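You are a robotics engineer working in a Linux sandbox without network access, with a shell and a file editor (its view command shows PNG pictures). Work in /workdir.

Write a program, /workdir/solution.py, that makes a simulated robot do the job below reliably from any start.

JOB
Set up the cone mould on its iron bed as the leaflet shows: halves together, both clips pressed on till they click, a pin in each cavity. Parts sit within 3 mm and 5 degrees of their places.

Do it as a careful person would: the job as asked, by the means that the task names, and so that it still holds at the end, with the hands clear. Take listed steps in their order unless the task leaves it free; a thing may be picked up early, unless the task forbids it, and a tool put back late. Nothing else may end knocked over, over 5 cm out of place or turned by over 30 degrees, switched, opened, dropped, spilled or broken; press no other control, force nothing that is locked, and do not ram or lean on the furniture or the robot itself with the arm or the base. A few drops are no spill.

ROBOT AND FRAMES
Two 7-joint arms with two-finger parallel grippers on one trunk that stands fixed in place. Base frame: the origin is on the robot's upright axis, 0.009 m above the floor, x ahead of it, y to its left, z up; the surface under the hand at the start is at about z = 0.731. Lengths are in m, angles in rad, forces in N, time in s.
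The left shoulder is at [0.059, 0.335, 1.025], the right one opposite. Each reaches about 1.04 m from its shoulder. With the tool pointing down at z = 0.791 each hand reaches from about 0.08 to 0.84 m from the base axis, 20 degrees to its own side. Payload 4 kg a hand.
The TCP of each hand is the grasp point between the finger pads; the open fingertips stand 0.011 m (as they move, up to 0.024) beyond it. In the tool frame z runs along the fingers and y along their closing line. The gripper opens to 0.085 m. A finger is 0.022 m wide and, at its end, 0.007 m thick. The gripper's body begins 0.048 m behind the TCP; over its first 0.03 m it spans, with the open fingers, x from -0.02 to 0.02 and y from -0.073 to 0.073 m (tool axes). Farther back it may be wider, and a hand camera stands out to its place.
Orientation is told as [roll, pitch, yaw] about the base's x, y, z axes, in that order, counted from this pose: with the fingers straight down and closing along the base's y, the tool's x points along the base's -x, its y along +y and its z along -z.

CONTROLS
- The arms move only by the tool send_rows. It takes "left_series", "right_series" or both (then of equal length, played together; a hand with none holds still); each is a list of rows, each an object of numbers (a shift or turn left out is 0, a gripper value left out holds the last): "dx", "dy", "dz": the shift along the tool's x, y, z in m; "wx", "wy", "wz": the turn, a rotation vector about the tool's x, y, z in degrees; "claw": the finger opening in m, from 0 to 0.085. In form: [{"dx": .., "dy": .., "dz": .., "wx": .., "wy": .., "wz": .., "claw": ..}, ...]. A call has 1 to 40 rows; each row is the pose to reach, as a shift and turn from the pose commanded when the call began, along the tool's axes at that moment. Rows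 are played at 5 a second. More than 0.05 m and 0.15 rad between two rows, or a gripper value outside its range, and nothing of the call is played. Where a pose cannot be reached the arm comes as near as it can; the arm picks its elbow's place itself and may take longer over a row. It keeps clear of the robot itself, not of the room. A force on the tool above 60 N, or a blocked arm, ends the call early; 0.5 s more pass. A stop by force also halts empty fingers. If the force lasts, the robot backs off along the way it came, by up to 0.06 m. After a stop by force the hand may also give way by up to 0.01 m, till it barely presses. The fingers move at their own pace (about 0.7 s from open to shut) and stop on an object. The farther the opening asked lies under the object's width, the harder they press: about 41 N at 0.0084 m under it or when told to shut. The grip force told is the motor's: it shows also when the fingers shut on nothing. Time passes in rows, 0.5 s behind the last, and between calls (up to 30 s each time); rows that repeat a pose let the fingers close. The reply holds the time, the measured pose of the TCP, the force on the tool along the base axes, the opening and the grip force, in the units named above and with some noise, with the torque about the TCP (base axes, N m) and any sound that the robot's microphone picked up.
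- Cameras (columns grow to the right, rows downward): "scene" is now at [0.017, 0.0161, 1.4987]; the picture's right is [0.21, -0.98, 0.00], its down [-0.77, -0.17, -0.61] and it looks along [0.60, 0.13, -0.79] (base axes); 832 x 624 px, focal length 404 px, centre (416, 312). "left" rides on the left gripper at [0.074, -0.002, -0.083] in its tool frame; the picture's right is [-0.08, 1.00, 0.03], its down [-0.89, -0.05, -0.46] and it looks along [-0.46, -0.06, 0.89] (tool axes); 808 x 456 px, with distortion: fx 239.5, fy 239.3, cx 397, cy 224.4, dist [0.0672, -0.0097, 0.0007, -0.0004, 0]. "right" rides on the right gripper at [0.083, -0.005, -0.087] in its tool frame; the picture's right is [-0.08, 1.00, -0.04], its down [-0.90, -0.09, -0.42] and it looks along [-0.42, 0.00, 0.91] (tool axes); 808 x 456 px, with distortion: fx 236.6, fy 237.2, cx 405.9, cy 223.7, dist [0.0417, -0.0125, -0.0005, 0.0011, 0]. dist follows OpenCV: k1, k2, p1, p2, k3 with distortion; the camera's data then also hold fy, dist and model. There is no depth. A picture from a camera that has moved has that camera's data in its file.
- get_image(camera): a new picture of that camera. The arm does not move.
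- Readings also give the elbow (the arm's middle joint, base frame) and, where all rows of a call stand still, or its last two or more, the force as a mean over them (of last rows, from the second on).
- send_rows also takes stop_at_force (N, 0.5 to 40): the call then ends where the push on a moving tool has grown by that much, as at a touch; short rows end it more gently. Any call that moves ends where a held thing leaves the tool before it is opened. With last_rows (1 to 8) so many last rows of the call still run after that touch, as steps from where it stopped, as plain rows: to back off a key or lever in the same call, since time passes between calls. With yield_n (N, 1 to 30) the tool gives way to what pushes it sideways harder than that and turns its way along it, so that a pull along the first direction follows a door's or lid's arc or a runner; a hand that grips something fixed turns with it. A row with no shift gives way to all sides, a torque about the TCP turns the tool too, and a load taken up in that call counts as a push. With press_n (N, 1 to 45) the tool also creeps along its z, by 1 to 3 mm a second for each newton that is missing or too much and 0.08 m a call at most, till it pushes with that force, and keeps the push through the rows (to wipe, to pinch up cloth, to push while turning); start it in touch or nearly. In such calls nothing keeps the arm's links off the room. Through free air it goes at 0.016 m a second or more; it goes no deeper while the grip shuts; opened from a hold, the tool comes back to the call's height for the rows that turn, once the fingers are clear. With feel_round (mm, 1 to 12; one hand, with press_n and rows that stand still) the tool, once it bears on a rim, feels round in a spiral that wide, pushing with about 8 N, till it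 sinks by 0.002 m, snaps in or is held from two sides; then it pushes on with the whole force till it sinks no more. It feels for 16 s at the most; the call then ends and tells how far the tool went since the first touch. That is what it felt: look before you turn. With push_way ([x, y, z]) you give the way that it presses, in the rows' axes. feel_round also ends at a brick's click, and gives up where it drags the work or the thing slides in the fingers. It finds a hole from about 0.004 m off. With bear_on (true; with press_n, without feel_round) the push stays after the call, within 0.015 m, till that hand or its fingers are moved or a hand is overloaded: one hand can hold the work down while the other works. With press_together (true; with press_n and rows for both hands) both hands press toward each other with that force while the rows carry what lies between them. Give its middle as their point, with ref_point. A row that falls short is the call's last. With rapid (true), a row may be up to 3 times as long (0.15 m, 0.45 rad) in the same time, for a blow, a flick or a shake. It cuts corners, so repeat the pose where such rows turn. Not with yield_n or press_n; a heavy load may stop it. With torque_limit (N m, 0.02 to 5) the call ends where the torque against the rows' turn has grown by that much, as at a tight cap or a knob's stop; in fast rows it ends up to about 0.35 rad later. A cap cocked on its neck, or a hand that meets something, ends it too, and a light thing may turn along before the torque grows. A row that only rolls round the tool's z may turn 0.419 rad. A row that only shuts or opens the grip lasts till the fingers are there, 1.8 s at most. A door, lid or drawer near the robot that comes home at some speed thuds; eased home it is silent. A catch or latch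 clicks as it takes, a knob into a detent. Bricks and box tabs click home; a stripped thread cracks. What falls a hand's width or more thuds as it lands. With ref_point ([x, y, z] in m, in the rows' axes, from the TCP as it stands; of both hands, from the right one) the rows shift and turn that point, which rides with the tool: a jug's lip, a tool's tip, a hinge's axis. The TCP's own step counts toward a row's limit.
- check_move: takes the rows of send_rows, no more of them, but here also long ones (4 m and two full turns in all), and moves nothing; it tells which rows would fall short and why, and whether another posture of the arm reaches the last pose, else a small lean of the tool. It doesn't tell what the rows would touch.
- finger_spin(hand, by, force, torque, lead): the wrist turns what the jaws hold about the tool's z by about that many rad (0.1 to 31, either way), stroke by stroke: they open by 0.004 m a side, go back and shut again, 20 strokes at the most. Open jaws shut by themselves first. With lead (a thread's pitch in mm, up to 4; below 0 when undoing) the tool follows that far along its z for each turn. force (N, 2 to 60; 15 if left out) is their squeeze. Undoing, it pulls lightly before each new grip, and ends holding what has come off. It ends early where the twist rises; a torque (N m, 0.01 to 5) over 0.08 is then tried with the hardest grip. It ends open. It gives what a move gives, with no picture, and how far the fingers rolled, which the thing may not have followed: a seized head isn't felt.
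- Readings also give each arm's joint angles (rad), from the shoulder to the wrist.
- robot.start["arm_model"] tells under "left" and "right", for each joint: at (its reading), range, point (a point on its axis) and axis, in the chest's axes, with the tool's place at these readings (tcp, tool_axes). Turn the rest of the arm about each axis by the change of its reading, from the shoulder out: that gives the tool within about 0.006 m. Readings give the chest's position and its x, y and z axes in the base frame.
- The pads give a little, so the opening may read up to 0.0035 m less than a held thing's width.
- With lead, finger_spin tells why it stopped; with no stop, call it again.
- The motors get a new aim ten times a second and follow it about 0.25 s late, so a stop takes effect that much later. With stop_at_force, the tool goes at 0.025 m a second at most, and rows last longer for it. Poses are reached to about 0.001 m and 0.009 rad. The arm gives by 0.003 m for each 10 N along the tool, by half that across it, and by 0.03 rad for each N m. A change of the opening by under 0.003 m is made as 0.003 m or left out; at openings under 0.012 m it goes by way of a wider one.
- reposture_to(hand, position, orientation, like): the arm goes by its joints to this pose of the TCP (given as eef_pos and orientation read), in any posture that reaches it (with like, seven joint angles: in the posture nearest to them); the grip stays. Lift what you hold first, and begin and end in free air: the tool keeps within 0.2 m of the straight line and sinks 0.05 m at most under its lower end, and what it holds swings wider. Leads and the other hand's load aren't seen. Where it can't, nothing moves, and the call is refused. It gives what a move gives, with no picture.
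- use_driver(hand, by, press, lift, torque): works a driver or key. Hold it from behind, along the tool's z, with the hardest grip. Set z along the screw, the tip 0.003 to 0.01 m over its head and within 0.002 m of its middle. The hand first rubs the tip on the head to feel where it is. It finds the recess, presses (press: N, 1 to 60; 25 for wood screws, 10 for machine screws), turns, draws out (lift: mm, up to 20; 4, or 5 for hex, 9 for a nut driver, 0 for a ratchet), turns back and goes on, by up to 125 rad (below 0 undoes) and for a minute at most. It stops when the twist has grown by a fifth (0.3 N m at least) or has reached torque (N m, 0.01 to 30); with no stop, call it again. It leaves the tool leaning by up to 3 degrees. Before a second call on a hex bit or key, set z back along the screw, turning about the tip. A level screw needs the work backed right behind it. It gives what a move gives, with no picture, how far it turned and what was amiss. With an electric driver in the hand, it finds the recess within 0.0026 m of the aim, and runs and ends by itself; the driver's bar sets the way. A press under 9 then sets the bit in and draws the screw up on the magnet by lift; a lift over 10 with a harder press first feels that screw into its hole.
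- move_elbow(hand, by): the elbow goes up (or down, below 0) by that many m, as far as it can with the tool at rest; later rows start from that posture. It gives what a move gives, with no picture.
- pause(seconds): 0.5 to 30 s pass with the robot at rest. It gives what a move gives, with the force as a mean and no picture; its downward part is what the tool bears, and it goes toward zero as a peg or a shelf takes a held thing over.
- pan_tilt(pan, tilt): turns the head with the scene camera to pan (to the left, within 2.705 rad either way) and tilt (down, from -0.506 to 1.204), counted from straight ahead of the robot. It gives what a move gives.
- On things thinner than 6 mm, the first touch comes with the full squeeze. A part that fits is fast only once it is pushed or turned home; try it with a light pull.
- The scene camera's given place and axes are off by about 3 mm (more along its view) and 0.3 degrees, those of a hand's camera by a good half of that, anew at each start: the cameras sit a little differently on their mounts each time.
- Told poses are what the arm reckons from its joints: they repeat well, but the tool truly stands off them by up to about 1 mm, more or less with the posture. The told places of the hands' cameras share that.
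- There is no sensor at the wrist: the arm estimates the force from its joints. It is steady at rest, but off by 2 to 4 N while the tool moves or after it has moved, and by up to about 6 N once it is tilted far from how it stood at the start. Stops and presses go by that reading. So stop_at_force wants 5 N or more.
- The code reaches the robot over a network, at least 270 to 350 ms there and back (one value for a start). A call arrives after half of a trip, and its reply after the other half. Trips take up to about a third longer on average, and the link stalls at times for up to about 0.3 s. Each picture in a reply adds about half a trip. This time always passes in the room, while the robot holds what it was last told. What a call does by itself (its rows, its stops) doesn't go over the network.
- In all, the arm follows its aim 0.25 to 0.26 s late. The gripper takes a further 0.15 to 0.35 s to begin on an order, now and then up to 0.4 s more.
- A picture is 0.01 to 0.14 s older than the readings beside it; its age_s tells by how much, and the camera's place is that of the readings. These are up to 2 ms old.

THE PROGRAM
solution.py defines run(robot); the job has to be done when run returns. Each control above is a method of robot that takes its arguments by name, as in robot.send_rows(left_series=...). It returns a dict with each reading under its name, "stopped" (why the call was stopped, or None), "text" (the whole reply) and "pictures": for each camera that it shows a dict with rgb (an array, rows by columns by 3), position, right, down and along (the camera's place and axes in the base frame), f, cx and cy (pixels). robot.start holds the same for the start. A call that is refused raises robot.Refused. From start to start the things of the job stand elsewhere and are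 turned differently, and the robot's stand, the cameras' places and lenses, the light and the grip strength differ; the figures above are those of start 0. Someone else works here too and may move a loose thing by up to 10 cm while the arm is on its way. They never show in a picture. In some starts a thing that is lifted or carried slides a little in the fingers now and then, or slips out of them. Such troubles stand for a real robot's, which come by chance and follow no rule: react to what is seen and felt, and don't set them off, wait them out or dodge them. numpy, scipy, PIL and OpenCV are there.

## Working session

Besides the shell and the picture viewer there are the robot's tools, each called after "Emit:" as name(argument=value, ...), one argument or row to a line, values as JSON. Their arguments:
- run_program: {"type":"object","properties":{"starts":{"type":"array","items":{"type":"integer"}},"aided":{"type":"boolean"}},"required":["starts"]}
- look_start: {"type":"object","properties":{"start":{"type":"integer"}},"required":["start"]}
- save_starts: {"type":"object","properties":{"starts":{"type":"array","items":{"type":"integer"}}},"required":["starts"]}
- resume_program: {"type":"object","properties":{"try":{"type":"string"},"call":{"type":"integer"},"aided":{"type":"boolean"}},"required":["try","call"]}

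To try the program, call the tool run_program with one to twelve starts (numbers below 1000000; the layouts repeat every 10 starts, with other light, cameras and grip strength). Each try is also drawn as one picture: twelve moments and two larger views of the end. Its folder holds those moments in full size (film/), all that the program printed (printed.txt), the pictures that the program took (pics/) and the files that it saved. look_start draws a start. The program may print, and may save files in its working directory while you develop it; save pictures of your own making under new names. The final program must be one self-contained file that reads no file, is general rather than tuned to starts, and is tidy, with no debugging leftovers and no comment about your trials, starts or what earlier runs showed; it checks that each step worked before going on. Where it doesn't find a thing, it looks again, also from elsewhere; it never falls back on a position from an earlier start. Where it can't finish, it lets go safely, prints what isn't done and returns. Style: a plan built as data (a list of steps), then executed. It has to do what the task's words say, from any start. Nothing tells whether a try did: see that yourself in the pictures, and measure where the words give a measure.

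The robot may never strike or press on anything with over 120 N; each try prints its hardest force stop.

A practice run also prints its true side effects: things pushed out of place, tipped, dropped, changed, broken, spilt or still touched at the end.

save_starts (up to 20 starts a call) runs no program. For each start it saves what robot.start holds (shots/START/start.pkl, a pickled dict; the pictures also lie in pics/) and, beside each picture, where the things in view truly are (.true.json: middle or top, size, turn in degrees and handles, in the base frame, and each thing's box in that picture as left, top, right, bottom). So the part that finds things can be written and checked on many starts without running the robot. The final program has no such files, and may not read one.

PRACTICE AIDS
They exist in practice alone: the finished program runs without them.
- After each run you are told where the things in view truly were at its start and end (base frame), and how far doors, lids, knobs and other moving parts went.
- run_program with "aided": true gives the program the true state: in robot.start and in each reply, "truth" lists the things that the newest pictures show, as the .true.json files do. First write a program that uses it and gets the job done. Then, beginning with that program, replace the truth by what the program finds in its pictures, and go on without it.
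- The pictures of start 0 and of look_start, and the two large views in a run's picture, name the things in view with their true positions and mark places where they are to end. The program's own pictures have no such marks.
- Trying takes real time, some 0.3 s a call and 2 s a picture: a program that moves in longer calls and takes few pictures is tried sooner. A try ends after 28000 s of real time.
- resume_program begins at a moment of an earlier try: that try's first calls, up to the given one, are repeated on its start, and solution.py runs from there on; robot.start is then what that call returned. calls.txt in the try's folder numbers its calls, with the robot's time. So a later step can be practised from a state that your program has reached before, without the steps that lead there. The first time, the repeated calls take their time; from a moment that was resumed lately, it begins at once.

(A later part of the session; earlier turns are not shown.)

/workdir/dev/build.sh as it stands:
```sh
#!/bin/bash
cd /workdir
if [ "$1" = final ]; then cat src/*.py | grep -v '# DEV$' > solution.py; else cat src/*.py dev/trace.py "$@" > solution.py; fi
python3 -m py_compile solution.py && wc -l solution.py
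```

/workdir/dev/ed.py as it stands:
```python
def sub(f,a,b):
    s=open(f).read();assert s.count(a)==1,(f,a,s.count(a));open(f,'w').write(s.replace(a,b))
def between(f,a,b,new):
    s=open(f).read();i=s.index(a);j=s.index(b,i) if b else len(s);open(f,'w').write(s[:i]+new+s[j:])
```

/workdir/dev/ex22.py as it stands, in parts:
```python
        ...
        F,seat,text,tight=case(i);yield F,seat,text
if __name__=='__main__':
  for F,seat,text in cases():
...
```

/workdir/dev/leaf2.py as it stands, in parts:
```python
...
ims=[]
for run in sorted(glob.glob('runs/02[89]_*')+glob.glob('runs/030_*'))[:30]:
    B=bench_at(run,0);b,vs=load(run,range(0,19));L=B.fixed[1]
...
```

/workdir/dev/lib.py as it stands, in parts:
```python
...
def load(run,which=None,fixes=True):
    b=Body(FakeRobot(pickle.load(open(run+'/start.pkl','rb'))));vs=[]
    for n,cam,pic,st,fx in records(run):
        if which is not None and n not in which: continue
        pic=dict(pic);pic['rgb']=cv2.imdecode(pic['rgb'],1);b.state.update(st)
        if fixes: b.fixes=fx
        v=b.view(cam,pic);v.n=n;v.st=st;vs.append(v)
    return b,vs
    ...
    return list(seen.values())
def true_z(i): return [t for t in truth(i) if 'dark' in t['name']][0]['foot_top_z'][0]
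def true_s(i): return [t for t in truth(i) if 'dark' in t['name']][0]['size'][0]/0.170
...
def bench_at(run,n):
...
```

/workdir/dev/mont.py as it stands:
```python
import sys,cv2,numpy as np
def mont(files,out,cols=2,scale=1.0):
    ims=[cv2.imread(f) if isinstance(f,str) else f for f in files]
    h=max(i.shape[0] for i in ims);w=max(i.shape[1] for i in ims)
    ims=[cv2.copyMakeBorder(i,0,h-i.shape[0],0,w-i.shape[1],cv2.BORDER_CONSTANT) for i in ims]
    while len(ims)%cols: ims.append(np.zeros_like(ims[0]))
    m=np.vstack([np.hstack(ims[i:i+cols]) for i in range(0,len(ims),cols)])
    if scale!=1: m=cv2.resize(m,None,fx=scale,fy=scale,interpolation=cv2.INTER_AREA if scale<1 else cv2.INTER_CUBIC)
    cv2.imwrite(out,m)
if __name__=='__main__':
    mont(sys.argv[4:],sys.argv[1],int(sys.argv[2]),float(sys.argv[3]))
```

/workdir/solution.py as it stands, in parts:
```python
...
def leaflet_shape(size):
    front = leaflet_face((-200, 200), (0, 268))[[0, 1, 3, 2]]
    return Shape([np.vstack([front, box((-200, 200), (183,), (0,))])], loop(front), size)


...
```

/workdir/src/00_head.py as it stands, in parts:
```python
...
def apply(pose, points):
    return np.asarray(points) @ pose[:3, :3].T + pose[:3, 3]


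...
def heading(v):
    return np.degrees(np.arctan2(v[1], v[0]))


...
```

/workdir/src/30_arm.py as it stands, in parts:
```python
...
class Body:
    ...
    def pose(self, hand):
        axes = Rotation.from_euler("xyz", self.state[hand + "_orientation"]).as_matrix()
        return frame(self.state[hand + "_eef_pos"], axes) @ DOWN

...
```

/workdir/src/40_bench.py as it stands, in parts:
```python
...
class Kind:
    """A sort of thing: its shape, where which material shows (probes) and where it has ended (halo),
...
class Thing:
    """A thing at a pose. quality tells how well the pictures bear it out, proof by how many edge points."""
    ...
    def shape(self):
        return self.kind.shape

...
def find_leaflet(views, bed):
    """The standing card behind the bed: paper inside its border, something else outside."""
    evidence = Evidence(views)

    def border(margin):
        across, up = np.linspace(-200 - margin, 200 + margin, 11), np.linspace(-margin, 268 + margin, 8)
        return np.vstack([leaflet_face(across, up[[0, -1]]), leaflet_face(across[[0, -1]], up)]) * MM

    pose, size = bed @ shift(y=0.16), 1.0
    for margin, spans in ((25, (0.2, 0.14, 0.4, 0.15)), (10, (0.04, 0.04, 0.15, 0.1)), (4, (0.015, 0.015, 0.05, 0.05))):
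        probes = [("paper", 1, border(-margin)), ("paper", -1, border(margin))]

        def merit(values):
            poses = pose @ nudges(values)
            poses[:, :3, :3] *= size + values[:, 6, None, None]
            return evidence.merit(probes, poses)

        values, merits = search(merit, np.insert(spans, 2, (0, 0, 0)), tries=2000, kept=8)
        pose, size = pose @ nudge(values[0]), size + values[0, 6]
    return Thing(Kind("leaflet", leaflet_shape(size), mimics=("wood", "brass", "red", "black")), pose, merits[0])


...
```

View /workdir/pics/a.png

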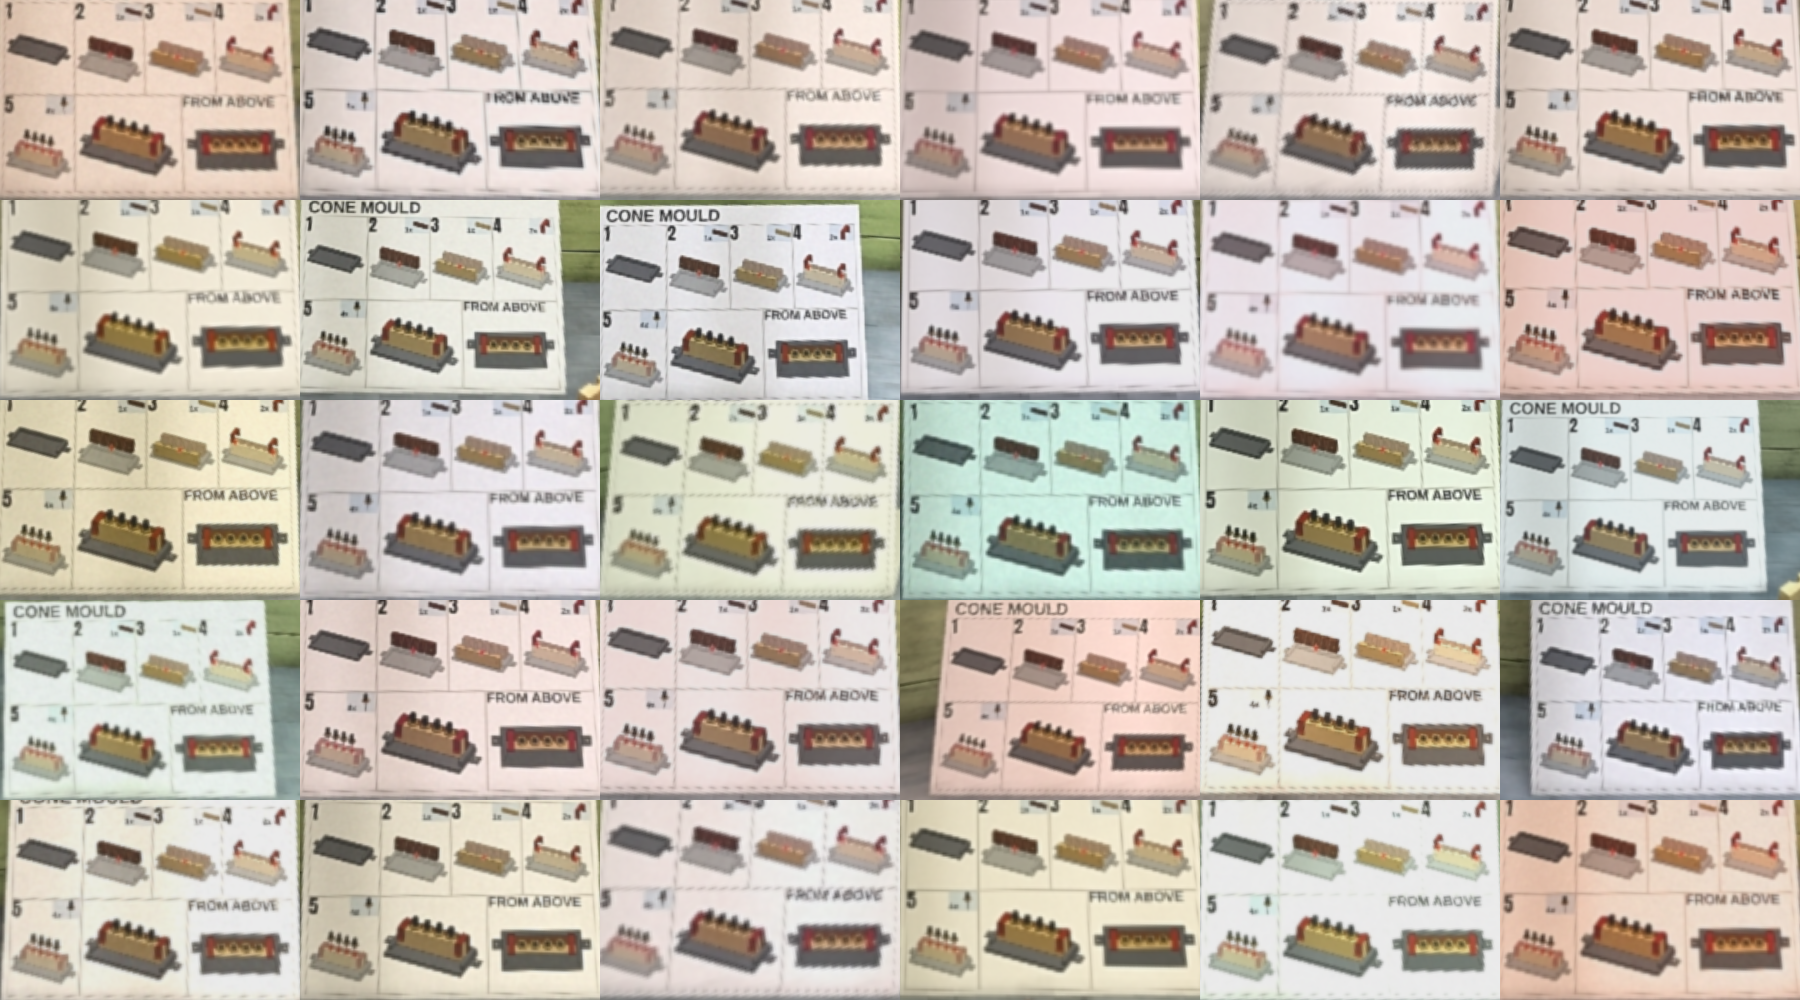

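```bash
cd /workdir && cat > dev/leaf3.py <<'E'
from lib import *
T={}
for f in glob.glob('shots/*/pics/*.true.json'):
    for t in json.load(open(f))['things']:
        if 'leaflet' in t['name']: T[int(f.split('/')[1])%10]=t
def report(L,B,k):
    c=apply(L.pose,L.shape.corners);t=T.get(k);s=np.ptp(L.shape.corners,axis=0)
    mid=apply(L.pose,(L.shape.corners.max(0)+L.shape.corners.min(0))/2)
    return '%d fit size %s'%(k,(s*1e3).round())+(' true %s dtop %.0f dmid %s dyaw %.0f'%(np.round(np.array(t['size'])*1e3),(c[:,2].max()-t['foot_top_z'][1])*1e3,((mid-t['centre'])*1e3).round(),(heading(L.pose[:3,0])-t['turn_deg']+45)%90-45) if t else '')
if __name__=='__main__':
    print(next(iter(T.values())))
    for t in T.values(): t['turn_deg']=[v for k,v in t.items() if 'turn' in k or 'yaw' in k][0]
    for run in sorted(glob.glob('runs/030_*')):
        B=bench_at(run,0);print(report(B.fixed[1],B,int(run[-1])))
E
python3 dev/leaf3.py; grep -n '"paper"' src/20_vision.py
```

```text
{'name': 'mould leaflet', 'centre': [0.864, 0.046, 0.873], 'size': [0.43, 0.197, 0.271], 'yaw': -83.0, 'tilt': 0, 'foot_top_z': [0.737, 1.009], 'box': [-16, 301, 361, 505]}
0 fit size [437. 200. 275.] true [397. 182. 251.] dtop 23 dmid [ 8. 24. 11.] dyaw -0
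1 fit size [435. 199. 274.] true [436. 200. 275.] dtop -1 dmid [ 2. -1. -0.] dyaw 0
2 fit size [432. 198. 272.]
3 fit size [373. 171. 235.]
4 fit size [414. 190. 261.]
5 fit size [411. 188. 259.] true [421. 193. 266.] dtop -9 dmid [-2.  3. -5.] dyaw 0
6 fit size [417. 191. 263.] true [430. 197. 271.] dtop -9 dmid [-3.  5. -4.] dyaw -0
7 fit size [390. 178. 245.] true [398. 182. 251.] dtop -7 dmid [-1.  5. -3.] dyaw -0
8 fit size [427. 195. 269.]
9 fit size [394. 180. 248.]
92:            "paper": ramp(light + 1.5 * np.minimum(warm, 0.15), 0.0, 0.5) * ramp(warm, 0.45, 0.3),
```

```bash
cd /workdir && cat > /tmp/e.py <<'E'
import sys;sys.path.insert(0,'dev')
from ed import *
sub('src/40_bench.py','''    return Thing(Kind("leaflet", leaflet_shape(size), mimics=("wood", "brass", "red", "black")), pose, merits[0])''',
'''    with_margin = leaflet_shape(1.03 * size)
    return Thing(Kind("leaflet", with_margin, mimics=("wood", "brass", "red", "black")), pose, merits[0])''')
E
python3 /tmp/e.py; dev/build.sh final; python3 dev/lint.py | head -2; grep -c "DEV\|pickle" solution.py; md5sum solution.py
```

```text
2294 solution.py
unused def run
long lines []
0
b10e85956ba8d1c8e466ce3b82e38d69  solution.py
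```

Emit:
run_program(
  starts=[2110,2111,2112,2113,2114,2115,2116,2117,2118,2119],
)

```text
start 2110: the program ran to its end; ended at 845 s after 304 calls; force stops 0; side effects: none; picture: runs/031_start2110/film.png
truly, at the start (base frame, m): dark mould half middle [0.476, -0.156, 0.755], turned 55.0 degrees; pale mould half middle [0.82, 0.221, 0.755], turned 81.0 degrees; piercing pin middle [0.503, 0.12, 0.746], turned 167.0 degrees; piercing pin middle [0.528, 0.264, 0.746], turned -68.0 degrees; piercing pin middle [0.716, -0.021, 0.746], turned 125.0 degrees; piercing pin middle [0.619, 0.11, 0.746], turned -76.0 degrees; red spring clip middle [0.716, -0.183, 0.739], turned 167.0 degrees; red spring clip middle [0.779, -0.031, 0.739], turned 0.0 degrees
truly, at the end (base frame, m): dark mould half middle [0.643, -0.081, 0.765], turned -91.0 degrees; pale mould half middle [0.628, -0.081, 0.765], turned -91.0 degrees; piercing pin middle [0.637, -0.097, 0.779], turned 78.0 degrees; piercing pin middle [0.638, -0.065, 0.779], turned 77.0 degrees; piercing pin middle [0.639, -0.034, 0.779], turned 29.0 degrees; piercing pin middle [0.638, -0.128, 0.779], turned 75.0 degrees; red spring clip middle [0.639, -0.006, 0.774], turned 90.0 degrees; red spring clip middle [0.637, -0.156, 0.774], turned -90.0 degrees; ring burr middle [0.561, -0.5, 0.742], turned -110.0 degrees
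put a pin in cavity 1: the right arm was stopped on its way: stopped in row 11 (right hand): the held thing left the tool; the commanded pose is now the measured one
put a pin in cavity 1: the right arm was stopped on its way: stopped (right hand): the held thing left the tool; the commanded pose is now the measured one
The cone mould is set up.

start 2111: the program ran to its end; ended at 738 s after 263 calls; force stops 0; side effects: none; picture: runs/031_start2111/film.png
truly, at the start (base frame, m): dark mould half middle [0.457, 0.092, 0.754], turned -95.0 degrees; pale mould half middle [0.675, -0.144, 0.754], turned -117.0 degrees; piercing pin middle [0.689, 0.32, 0.746], turned 127.0 degrees; piercing pin middle [0.497, 0.326, 0.746], turned 148.0 degrees; piercing pin middle [0.63, 0.134, 0.746], turned 81.0 degrees; piercing pin middle [0.584, 0.198, 0.746], turned 88.0 degrees; red spring clip middle [0.735, -0.006, 0.739], turned 95.0 degrees; red spring clip middle [0.51, -0.144, 0.739], turned -89.0 degrees; burr spindle middle [0.68, -0.449, 0.805], turned -92.0 degrees; ring burr middle [0.498, -0.469, 0.743], turned -144.0 degrees; mould leaflet middle [0.909, -0.038, 0.869], turned -97.0 degrees
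truly, at the end (base frame, m): dark mould half middle [0.639, -0.011, 0.764], turned -92.0 degrees; pale mould half middle [0.623, -0.011, 0.764], turned -92.0 degrees; piercing pin middle [0.633, -0.026, 0.778], turned 88.0 degrees; piercing pin middle [0.631, -0.056, 0.778], turned 73.0 degrees; piercing pin middle [0.634, 0.005, 0.778], turned 89.0 degrees; piercing pin middle [0.635, 0.035, 0.778], turned 72.0 degrees; red spring clip middle [0.636, 0.062, 0.773], turned 87.0 degrees; red spring clip middle [0.63, -0.083, 0.773], turned -93.0 degrees; ring burr middle [0.498, -0.469, 0.743], turned -144.0 degrees; powder drawer middle [0.598, -0.533, 0.748], turned -54.0 degrees
stand the dark half on the bed: the hand was stopped: stopped in row 5 (right hand): the held thing left the tool; the commanded pose is now the measured one
put the right clip on: the jaws missed the clip
The cone mould is set up.

start 2112: the program ran to its end; ended at 800 s after 283 calls; force stops 0; side effects: none; picture: runs/031_start2112/film.png
truly, at the start (base frame, m): dark mould half middle [0.465, -0.27, 0.762], turned 18.0 degrees; pale mould half middle [0.735, 0.054, 0.762], turned -57.0 degrees; piercing pin middle [0.487, -0.036, 0.754], turned -156.0 degrees; piercing pin middle [0.929, 0.168, 0.754], turned 81.0 degrees; piercing pin middle [0.518, 0.054, 0.754], turned 5.0 degrees; piercing pin middle [0.752, -0.093, 0.754], turned 10.0 degrees; red spring clip middle [0.63, -0.273, 0.747], turned -155.0 degrees; red spring clip middle [0.608, -0.392, 0.747], turned 19.0 degrees; ring burr middle [0.546, -0.49, 0.75], turned -119.0 degrees; burr spindle middle [0.696, -0.535, 0.815], turned -93.0 degrees; powder drawer middle [0.539, -0.619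, 0.756], turned -146.0 degrees
truly, at the end (base frame, m): dark mould half middle [0.657, -0.099, 0.772], turned -93.0 degrees; pale mould half middle [0.641, -0.098, 0.772], turned -93.0 degrees; piercing pin middle [0.65, -0.114, 0.787], turned 73.0 degrees; piercing pin middle [0.653, -0.052, 0.787], turned 65.0 degrees; piercing pin middle [0.649, -0.145, 0.787], turned 92.0 degrees; piercing pin middle [0.652, -0.082, 0.787], turned -60.0 degrees; red spring clip middle [0.655, -0.024, 0.781], turned -92.0 degrees; red spring clip middle [0.648, -0.173, 0.781], turned -93.0 degrees; ring burr middle [0.546, -0.49, 0.75], turned -119.0 degrees; powder drawer middle [0.539, -0.619, 0.756], turned -146.0 degrees
put a pin in cavity 2: the right arm was stopped on its way: stopped in row 11 (right hand): the held thing left the tool; the commanded pose is now the measured one
The cone mould is set up.

start 2113: the program ran to its end; ended at 712 s after 257 calls; force stops 0; side effects: none; picture: runs/031_start2113/film.png
truly, at the start (base frame, m): dark mould half middle [0.651, 0.041, 0.753], turned 121.0 degrees; pale mould half middle [0.925, 0.491, 0.753], turned -27.0 degrees; piercing pin middle [0.519, 0.263, 0.745], turned -92.0 degrees; piercing pin middle [0.593, 0.196, 0.745], turned 179.0 degrees; piercing pin middle [0.649, 0.34, 0.745], turned 154.0 degrees; piercing pin middle [0.572, 0.482, 0.745], turned 136.0 degrees; red spring clip middle [0.722, -0.102, 0.739], turned -157.0 degrees; red spring clip middle [0.605, -0.237, 0.739], turned -144.0 degrees; ring burr middle [0.72, -0.29, 0.742], turned -77.0 degrees; burr spindle middle [0.803, -0.271, 0.809], turned -86.0 degrees; powder drawer middle [0.67, -0.408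, 0.747], turned -73.0 degrees
truly, at the end (base frame, m): dark mould half middle [0.715, 0.16, 0.762], turned -86.0 degrees; pale mould half middle [0.701, 0.159, 0.762], turned -86.0 degrees; piercing pin middle [0.709, 0.174, 0.776], turned 78.0 degrees; piercing pin middle [0.712, 0.117, 0.776], turned 109.0 degrees; piercing pin middle [0.707, 0.203, 0.776], turned 79.0 degrees; piercing pin middle [0.711, 0.146, 0.776], turned 77.0 degrees; red spring clip middle [0.705, 0.228, 0.771], turned 94.0 degrees; red spring clip middle [0.714, 0.091, 0.771], turned -87.0 degrees
put a pin in cavity 2: the left arm was stopped on its way: stopped in row 17 (left hand): the held thing left the tool; the commanded pose is now the measured one
The cone mould is set up.

start 2114: the program ran to its end; ended at 689 s after 241 calls; force stops 0; side effects: none; picture: runs/031_start2114/film.png
truly, at the start (base frame, m): dark mould half middle [0.709, 0.095, 0.773], turned -22.0 degrees; pale mould half middle [0.763, -0.212, 0.773], turned 90.0 degrees; piercing pin middle [0.759, 0.249, 0.792], turned -40.0 degrees; piercing pin middle [0.843, 0.147, 0.765], turned -117.0 degrees; piercing pin middle [0.666, 0.311, 0.765], turned -93.0 degrees; piercing pin middle [0.829, -0.093, 0.765], turned 8.0 degrees; red spring clip middle [0.545, -0.205, 0.757], turned -136.0 degrees; red spring clip middle [0.639, -0.412, 0.757], turned 86.0 degrees; ring burr middle [0.575, -0.508, 0.761], turned -75.0 degrees; burr spindle middle [0.747, -0.479, 0.827], turned -90.0 degrees
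truly, at the end (base frame, m): dark mould half middle [0.69, -0.043, 0.783], turned -90.0 degrees; pale mould half middle [0.674, -0.043, 0.783], turned -90.0 degrees; piercing pin middle [0.684, -0.092, 0.799], turned -115.0 degrees; piercing pin middle [0.684, -0.027, 0.799], turned 73.0 degrees; piercing pin middle [0.684, -0.06, 0.799], turned 75.0 degrees; piercing pin middle [0.684, 0.006, 0.799], turned 54.0 degrees; red spring clip middle [0.684, -0.12, 0.793], turned -91.0 degrees; red spring clip middle [0.685, 0.034, 0.793], turned -90.0 degrees; ring burr middle [0.575, -0.508, 0.761], turned -75.0 degrees
The cone mould is set up.

start 2115: the program ran to its end; ended at 779 s after 277 calls; force stops 0; side effects: none; picture: runs/031_start2115/film.png
truly, at the start (base frame, m): dark mould half middle [0.633, 0.272, 0.754], turned -31.0 degrees; pale mould half middle [0.515, -0.151, 0.754], turned 89.0 degrees; piercing pin middle [0.67, -0.101, 0.746], turned -15.0 degrees; piercing pin middle [0.733, -0.048, 0.746], turned -51.0 degrees; piercing pin middle [0.827, 0.187, 0.746], turned -128.0 degrees; piercing pin middle [0.423, -0.069, 0.746], turned -53.0 degrees; red spring clip middle [0.688, -0.221, 0.739], turned 145.0 degrees; red spring clip middle [0.606, -0.335, 0.739], turned -82.0 degrees
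truly, at the end (base frame, m): dark mould half middle [0.625, -0.103, 0.764], turned -96.0 degrees; pale mould half middle [0.609, -0.102, 0.764], turned -96.0 degrees; piercing pin middle [0.618, -0.119, 0.779], turned 90.0 degrees; piercing pin middle [0.624, -0.057, 0.779], turned 91.0 degrees; piercing pin middle [0.621, -0.087, 0.779], turned 70.0 degrees; piercing pin middle [0.614, -0.149, 0.779], turned 69.0 degrees; red spring clip middle [0.627, -0.029, 0.773], turned -95.0 degrees; red spring clip middle [0.612, -0.177, 0.773], turned -96.0 degrees; ring burr middle [0.469, -0.508, 0.743], turned -100.0 degrees; burr spindle middle [0.639, -0.541, 0.807], turned -96.0 degrees; powder drawer middle [0.498, -0.654, 0.747], turned -83.0 degrees
put a pin in cavity 1: the pin slipped out of the fingers
put a pin in cavity 1: the hand was stopped: stopped in row 3 (right hand): the held thing left the tool; the commanded pose is now the measured one
The cone mould is set up.

start 2116: the program ran to its end; ended at 882 s after 311 calls; force stops 0; side effects: none; picture: runs/031_start2116/film.png
truly, at the start (base frame, m): dark mould half middle [0.396, 0.32, 0.759], turned 20.0 degrees; pale mould half middle [0.81, -0.254, 0.759], turned -46.0 degrees; piercing pin middle [0.62, 0.235, 0.751], turned -71.0 degrees; piercing pin middle [0.756, 0.35, 0.751], turned 45.0 degrees; piercing pin middle [0.693, 0.01, 0.751], turned 171.0 degrees; piercing pin middle [0.558, 0.197, 0.751], turned -11.0 degrees; red spring clip middle [0.659, -0.189, 0.745], turned 5.0 degrees; red spring clip middle [0.545, -0.068, 0.745], turned -66.0 degrees; ring burr middle [0.618, -0.427, 0.749], turned -111.0 degrees
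truly, at the end (base frame, m): dark mould half middle [0.653, 0.022, 0.768], turned -84.0 degrees; pale mould half middle [0.639, 0.02, 0.768], turned -84.0 degrees; piercing pin middle [0.646, 0.036, 0.782], turned 82.0 degrees; piercing pin middle [0.643, 0.065, 0.782], turned 4.0 degrees; piercing pin middle [0.649, 0.007, 0.782], turned -48.0 degrees; piercing pin middle [0.653, -0.022, 0.782], turned 112.0 degrees; red spring clip middle [0.656, -0.048, 0.777], turned -84.0 degrees; red spring clip middle [0.64, 0.09, 0.777], turned -83.0 degrees; ring burr middle [0.618, -0.427, 0.749], turned -111.0 degrees
put a pin in cavity 3: the hand was stopped: stopped in row 5 (left hand): the held thing left the tool; the commanded pose is now the measured one
put a pin in cavity 1: the hand was stopped: stopped in row 6 (left hand): the held thing left the tool; the commanded pose is now the measured one
The cone mould is set up.

start 2117: the program ran to its end; ended at 759 s after 288 calls; force stops 0; side effects: none; picture: runs/031_start2117/film.png
truly, at the start (base frame, m): dark mould half middle [0.551, 0.27, 0.762], turned -6.0 degrees; pale mould half middle [0.43, -0.068, 0.762], turned -140.0 degrees; piercing pin middle [0.498, 0.396, 0.755], turned -114.0 degrees; piercing pin middle [0.525, 0.14, 0.755], turned -78.0 degrees; piercing pin middle [0.693, 0.338, 0.755], turned -59.0 degrees; piercing pin middle [0.614, 0.43, 0.755], turned -175.0 degrees; red spring clip middle [0.689, -0.166, 0.748], turned -122.0 degrees; red spring clip middle [0.76, -0.246, 0.748], turned -56.0 degrees
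truly, at the end (base frame, m): dark mould half middle [0.696, 0.106, 0.772], turned -85.0 degrees; pale mould half middle [0.681, 0.104, 0.772], turned -85.0 degrees; piercing pin middle [0.689, 0.12, 0.785], turned 80.0 degrees; piercing pin middle [0.692, 0.091, 0.785], turned 81.0 degrees; piercing pin middle [0.686, 0.149, 0.785], turned 80.0 degrees; piercing pin middle [0.695, 0.062, 0.785], turned 82.0 degrees; red spring clip middle [0.684, 0.175, 0.781], turned 95.0 degrees; red spring clip middle [0.697, 0.036, 0.781], turned -85.0 degrees; ring burr middle [0.627, -0.351, 0.752], turned -65.0 degrees
stand the dark half on the bed: the hand was stopped: stopped in row 2 (left hand): the force on the tool changed by as much as was asked; the commanded pose now lies on the row's line, as far along as the tool got
The cone mould is set up.

start 2118: the program ran to its end; ended at 930 s after 327 calls; force stops 0; side effects: none; picture: runs/031_start2118/film.png
truly, at the start (base frame, m): dark mould half middle [0.58, 0.215, 0.76], turned 91.0 degrees; pale mould half middle [0.617, -0.124, 0.76], turned -70.0 degrees; piercing pin middle [0.523, 0.008, 0.752], turned -17.0 degrees; piercing pin middle [0.734, 0.223, 0.752], turned 31.0 degrees; piercing pin middle [0.621, 0.372, 0.752], turned 50.0 degrees; piercing pin middle [0.713, 0.055, 0.752], turned 138.0 degrees; red spring clip middle [0.787, -0.079, 0.746], turned -103.0 degrees; red spring clip middle [0.709, -0.177, 0.746], turned -119.0 degrees
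truly, at the end (base frame, m): dark mould half middle [0.669, 0.05, 0.77], turned -86.0 degrees; pale mould half middle [0.654, 0.048, 0.77], turned -86.0 degrees; piercing pin middle [0.667, 0.004, 0.784], turned 93.0 degrees; piercing pin middle [0.663, 0.064, 0.784], turned 104.0 degrees; piercing pin middle [0.661, 0.094, 0.784], turned 59.0 degrees; piercing pin middle [0.665, 0.034, 0.784], turned 54.0 degrees; red spring clip middle [0.669, -0.023, 0.779], turned -85.0 degrees; red spring clip middle [0.659, 0.121, 0.779], turned -86.0 degrees
put a pin in cavity 3: the hand was stopped: stopped in row 6 (right hand): the held thing left the tool; the commanded pose is now the measured one
put a pin in cavity 1: the hand was stopped: stopped in row 6 (left hand): the held thing left the tool; the commanded pose is now the measured one
The cone mould is set up.

start 2119: the program ran to its end; ended at 748 s after 258 calls; force stops 0; side effects: none; picture: runs/031_start2119/film.png
truly, at the start (base frame, m): dark mould half middle [0.501, -0.106, 0.761], turned 162.0 degrees; pale mould half middle [0.692, -0.178, 0.761], turned 50.0 degrees; piercing pin middle [0.542, 0.079, 0.754], turned -52.0 degrees; piercing pin middle [0.694, 0.177, 0.754], turned -69.0 degrees; piercing pin middle [0.676, 0.1, 0.754], turned 49.0 degrees; piercing pin middle [0.785, 0.076, 0.754], turned 60.0 degrees; red spring clip middle [0.526, -0.029, 0.747], turned -170.0 degrees; red spring clip middle [0.71, -0.292, 0.747], turned -116.0 degrees; burr spindle middle [0.674, -0.486, 0.816], turned -97.0 degrees; ring burr middle [0.528, -0.523, 0.751], turned -55.0 degrees
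truly, at the end (base frame, m): dark mould half middle [0.667, -0.047, 0.77], turned -97.0 degrees; pale mould half middle [0.652, -0.045, 0.77], turned -97.0 degrees; piercing pin middle [0.656, -0.09, 0.784], turned 69.0 degrees; piercing pin middle [0.66, -0.061, 0.784], turned 85.0 degrees; piercing pin middle [0.667, -0.003, 0.784], turned 69.0 degrees; piercing pin middle [0.663, -0.032, 0.784], turned 68.0 degrees; red spring clip middle [0.67, 0.022, 0.779], turned 83.0 degrees; red spring clip middle [0.653, -0.114, 0.779], turned -97.0 degrees; ring burr middle [0.528, -0.523, 0.751], turned -55.0 degrees; powder drawer middle [0.553, -0.605, 0.756], turned -74.0 degrees; burr spindle middle [0.674, -0.486, 0.816], turned -97.0 degrees
The cone mould is set up.
```

```bash
cd /workdir && md5sum solution.py && wc -l solution.py && python3 dev/lint.py; python3 -c "import ast;ast.parse(open('solution.py').read());print('ok')"; ls runs | tail -12; grep -n "open(\|pickle\|imwrite\|truth" solution.py | head; sed -n 1,60p solution.py
```

```text
b10e85956ba8d1c8e466ce3b82e38d69  solution.py
2294 solution.py
unused def run
long lines []
34 # the last two come from a fit that has nothing to go by
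38 # Poses
126 # Shapes. Sizes are in mm for a kit of nominal size; each part's z points up once it is mounted,
127 # and its x runs along the mould. The bed's y points at its back fence, from the parting plane.
331 # Pictures
579 # The robot
778 # What is on the bench
1154 # Free space and ways through it
1392 # Choosing grips
1606 # Looking around and handling parts
1641 # How far from its seat a part can still be brought home without being lifted: shifts, then turns in rad.
1676 # Looking
1749 # Moving
1812 # Handling
1992 # The steps of the job
1995 # halves come down here, in front of the funnel that the bed's rails make
1996 # the pale half is let go this far in front of the dark one
1997 # a clip rests this much higher before it has clicked
1998 # a pin that stops higher than this may stand on the rim of its cavity
['    """Keeps track of the bench and moves parts about on it, with one hand at a time."""', '            print(f"{step.text}: {setback}")', '        print(f"standing back: {setback}")', '    print("Not done: " + "; ".join(left) if left else "The cone mould is set up.")']
ok
030_start108
030_start109
031_start2110
031_start2111
031_start2112
031_start2113
031_start2114
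031_start2115
031_start2116
031_start2117
031_start2118
031_start2119
"""Set up the cone mould on its iron bed: dark half, pale half, two clips, four pins.

The parts are found by matching their shapes to pictures, grips and arm postures are chosen against
a height map of the bench, and the job is a list of steps, each with a check that it has worked.
Lengths are in metres, poses are 4 x 4 matrices in the base frame, turns are in degrees.
"""
import copy
import itertools
from collections import Counter
from collections.abc import Callable
from dataclasses import dataclass, field, replace
from functools import cache, cached_property, partial

import cv2
import numpy as np
from scipy import ndimage
from scipy.spatial import ConvexHull, cKDTree
from scipy.spatial.transform import Rotation

MM = 0.001
HANDS = ("left", "right")
X, Y, Z = np.eye(3)
WIDE_OPEN = 0.085


class Setback(Exception):
    """A step did not go as planned; it may be tried again after a new look."""


class NoWay(Setback):
    """An arm cannot get where it is to go; the call has moved nothing."""


MISHAPS = (Setback, ValueError, cv2.error)  # the last two come from a fit that has nothing to go by


# ---------------------------------------------------------------------------------------------
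# Poses
# ---------------------------------------------------------------------------------------------

def norm(v):
    return np.linalg.norm(v, axis=-1)


def unit(v):
    return np.asarray(v) / np.maximum(norm(v), 1e-12)[..., None]


def frame(position=(0, 0, 0), axes=np.eye(3)):
    pose = np.eye(4)
    pose[:3, :3], pose[:3, 3] = axes, position
    return pose


def shift(x=0.0, y=0.0, z=0.0):
    return frame((x, y, z))


def turn(axis, degrees):
    return frame(axes=cv2.Rodrigues(unit(axis) * np.radians(degrees))[0])
```

View /workdir/runs/031_start2115/film.png

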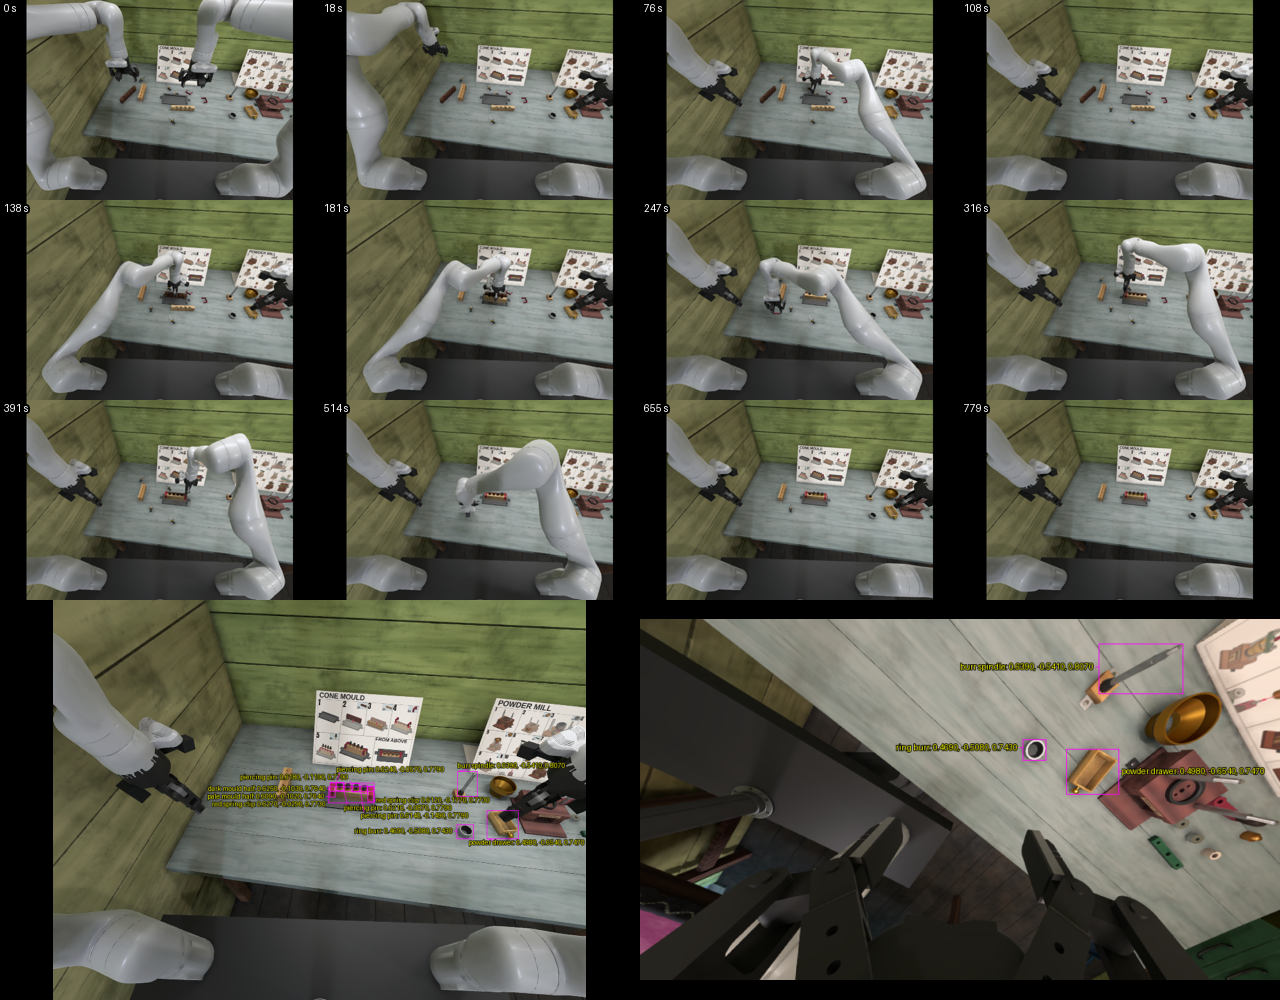

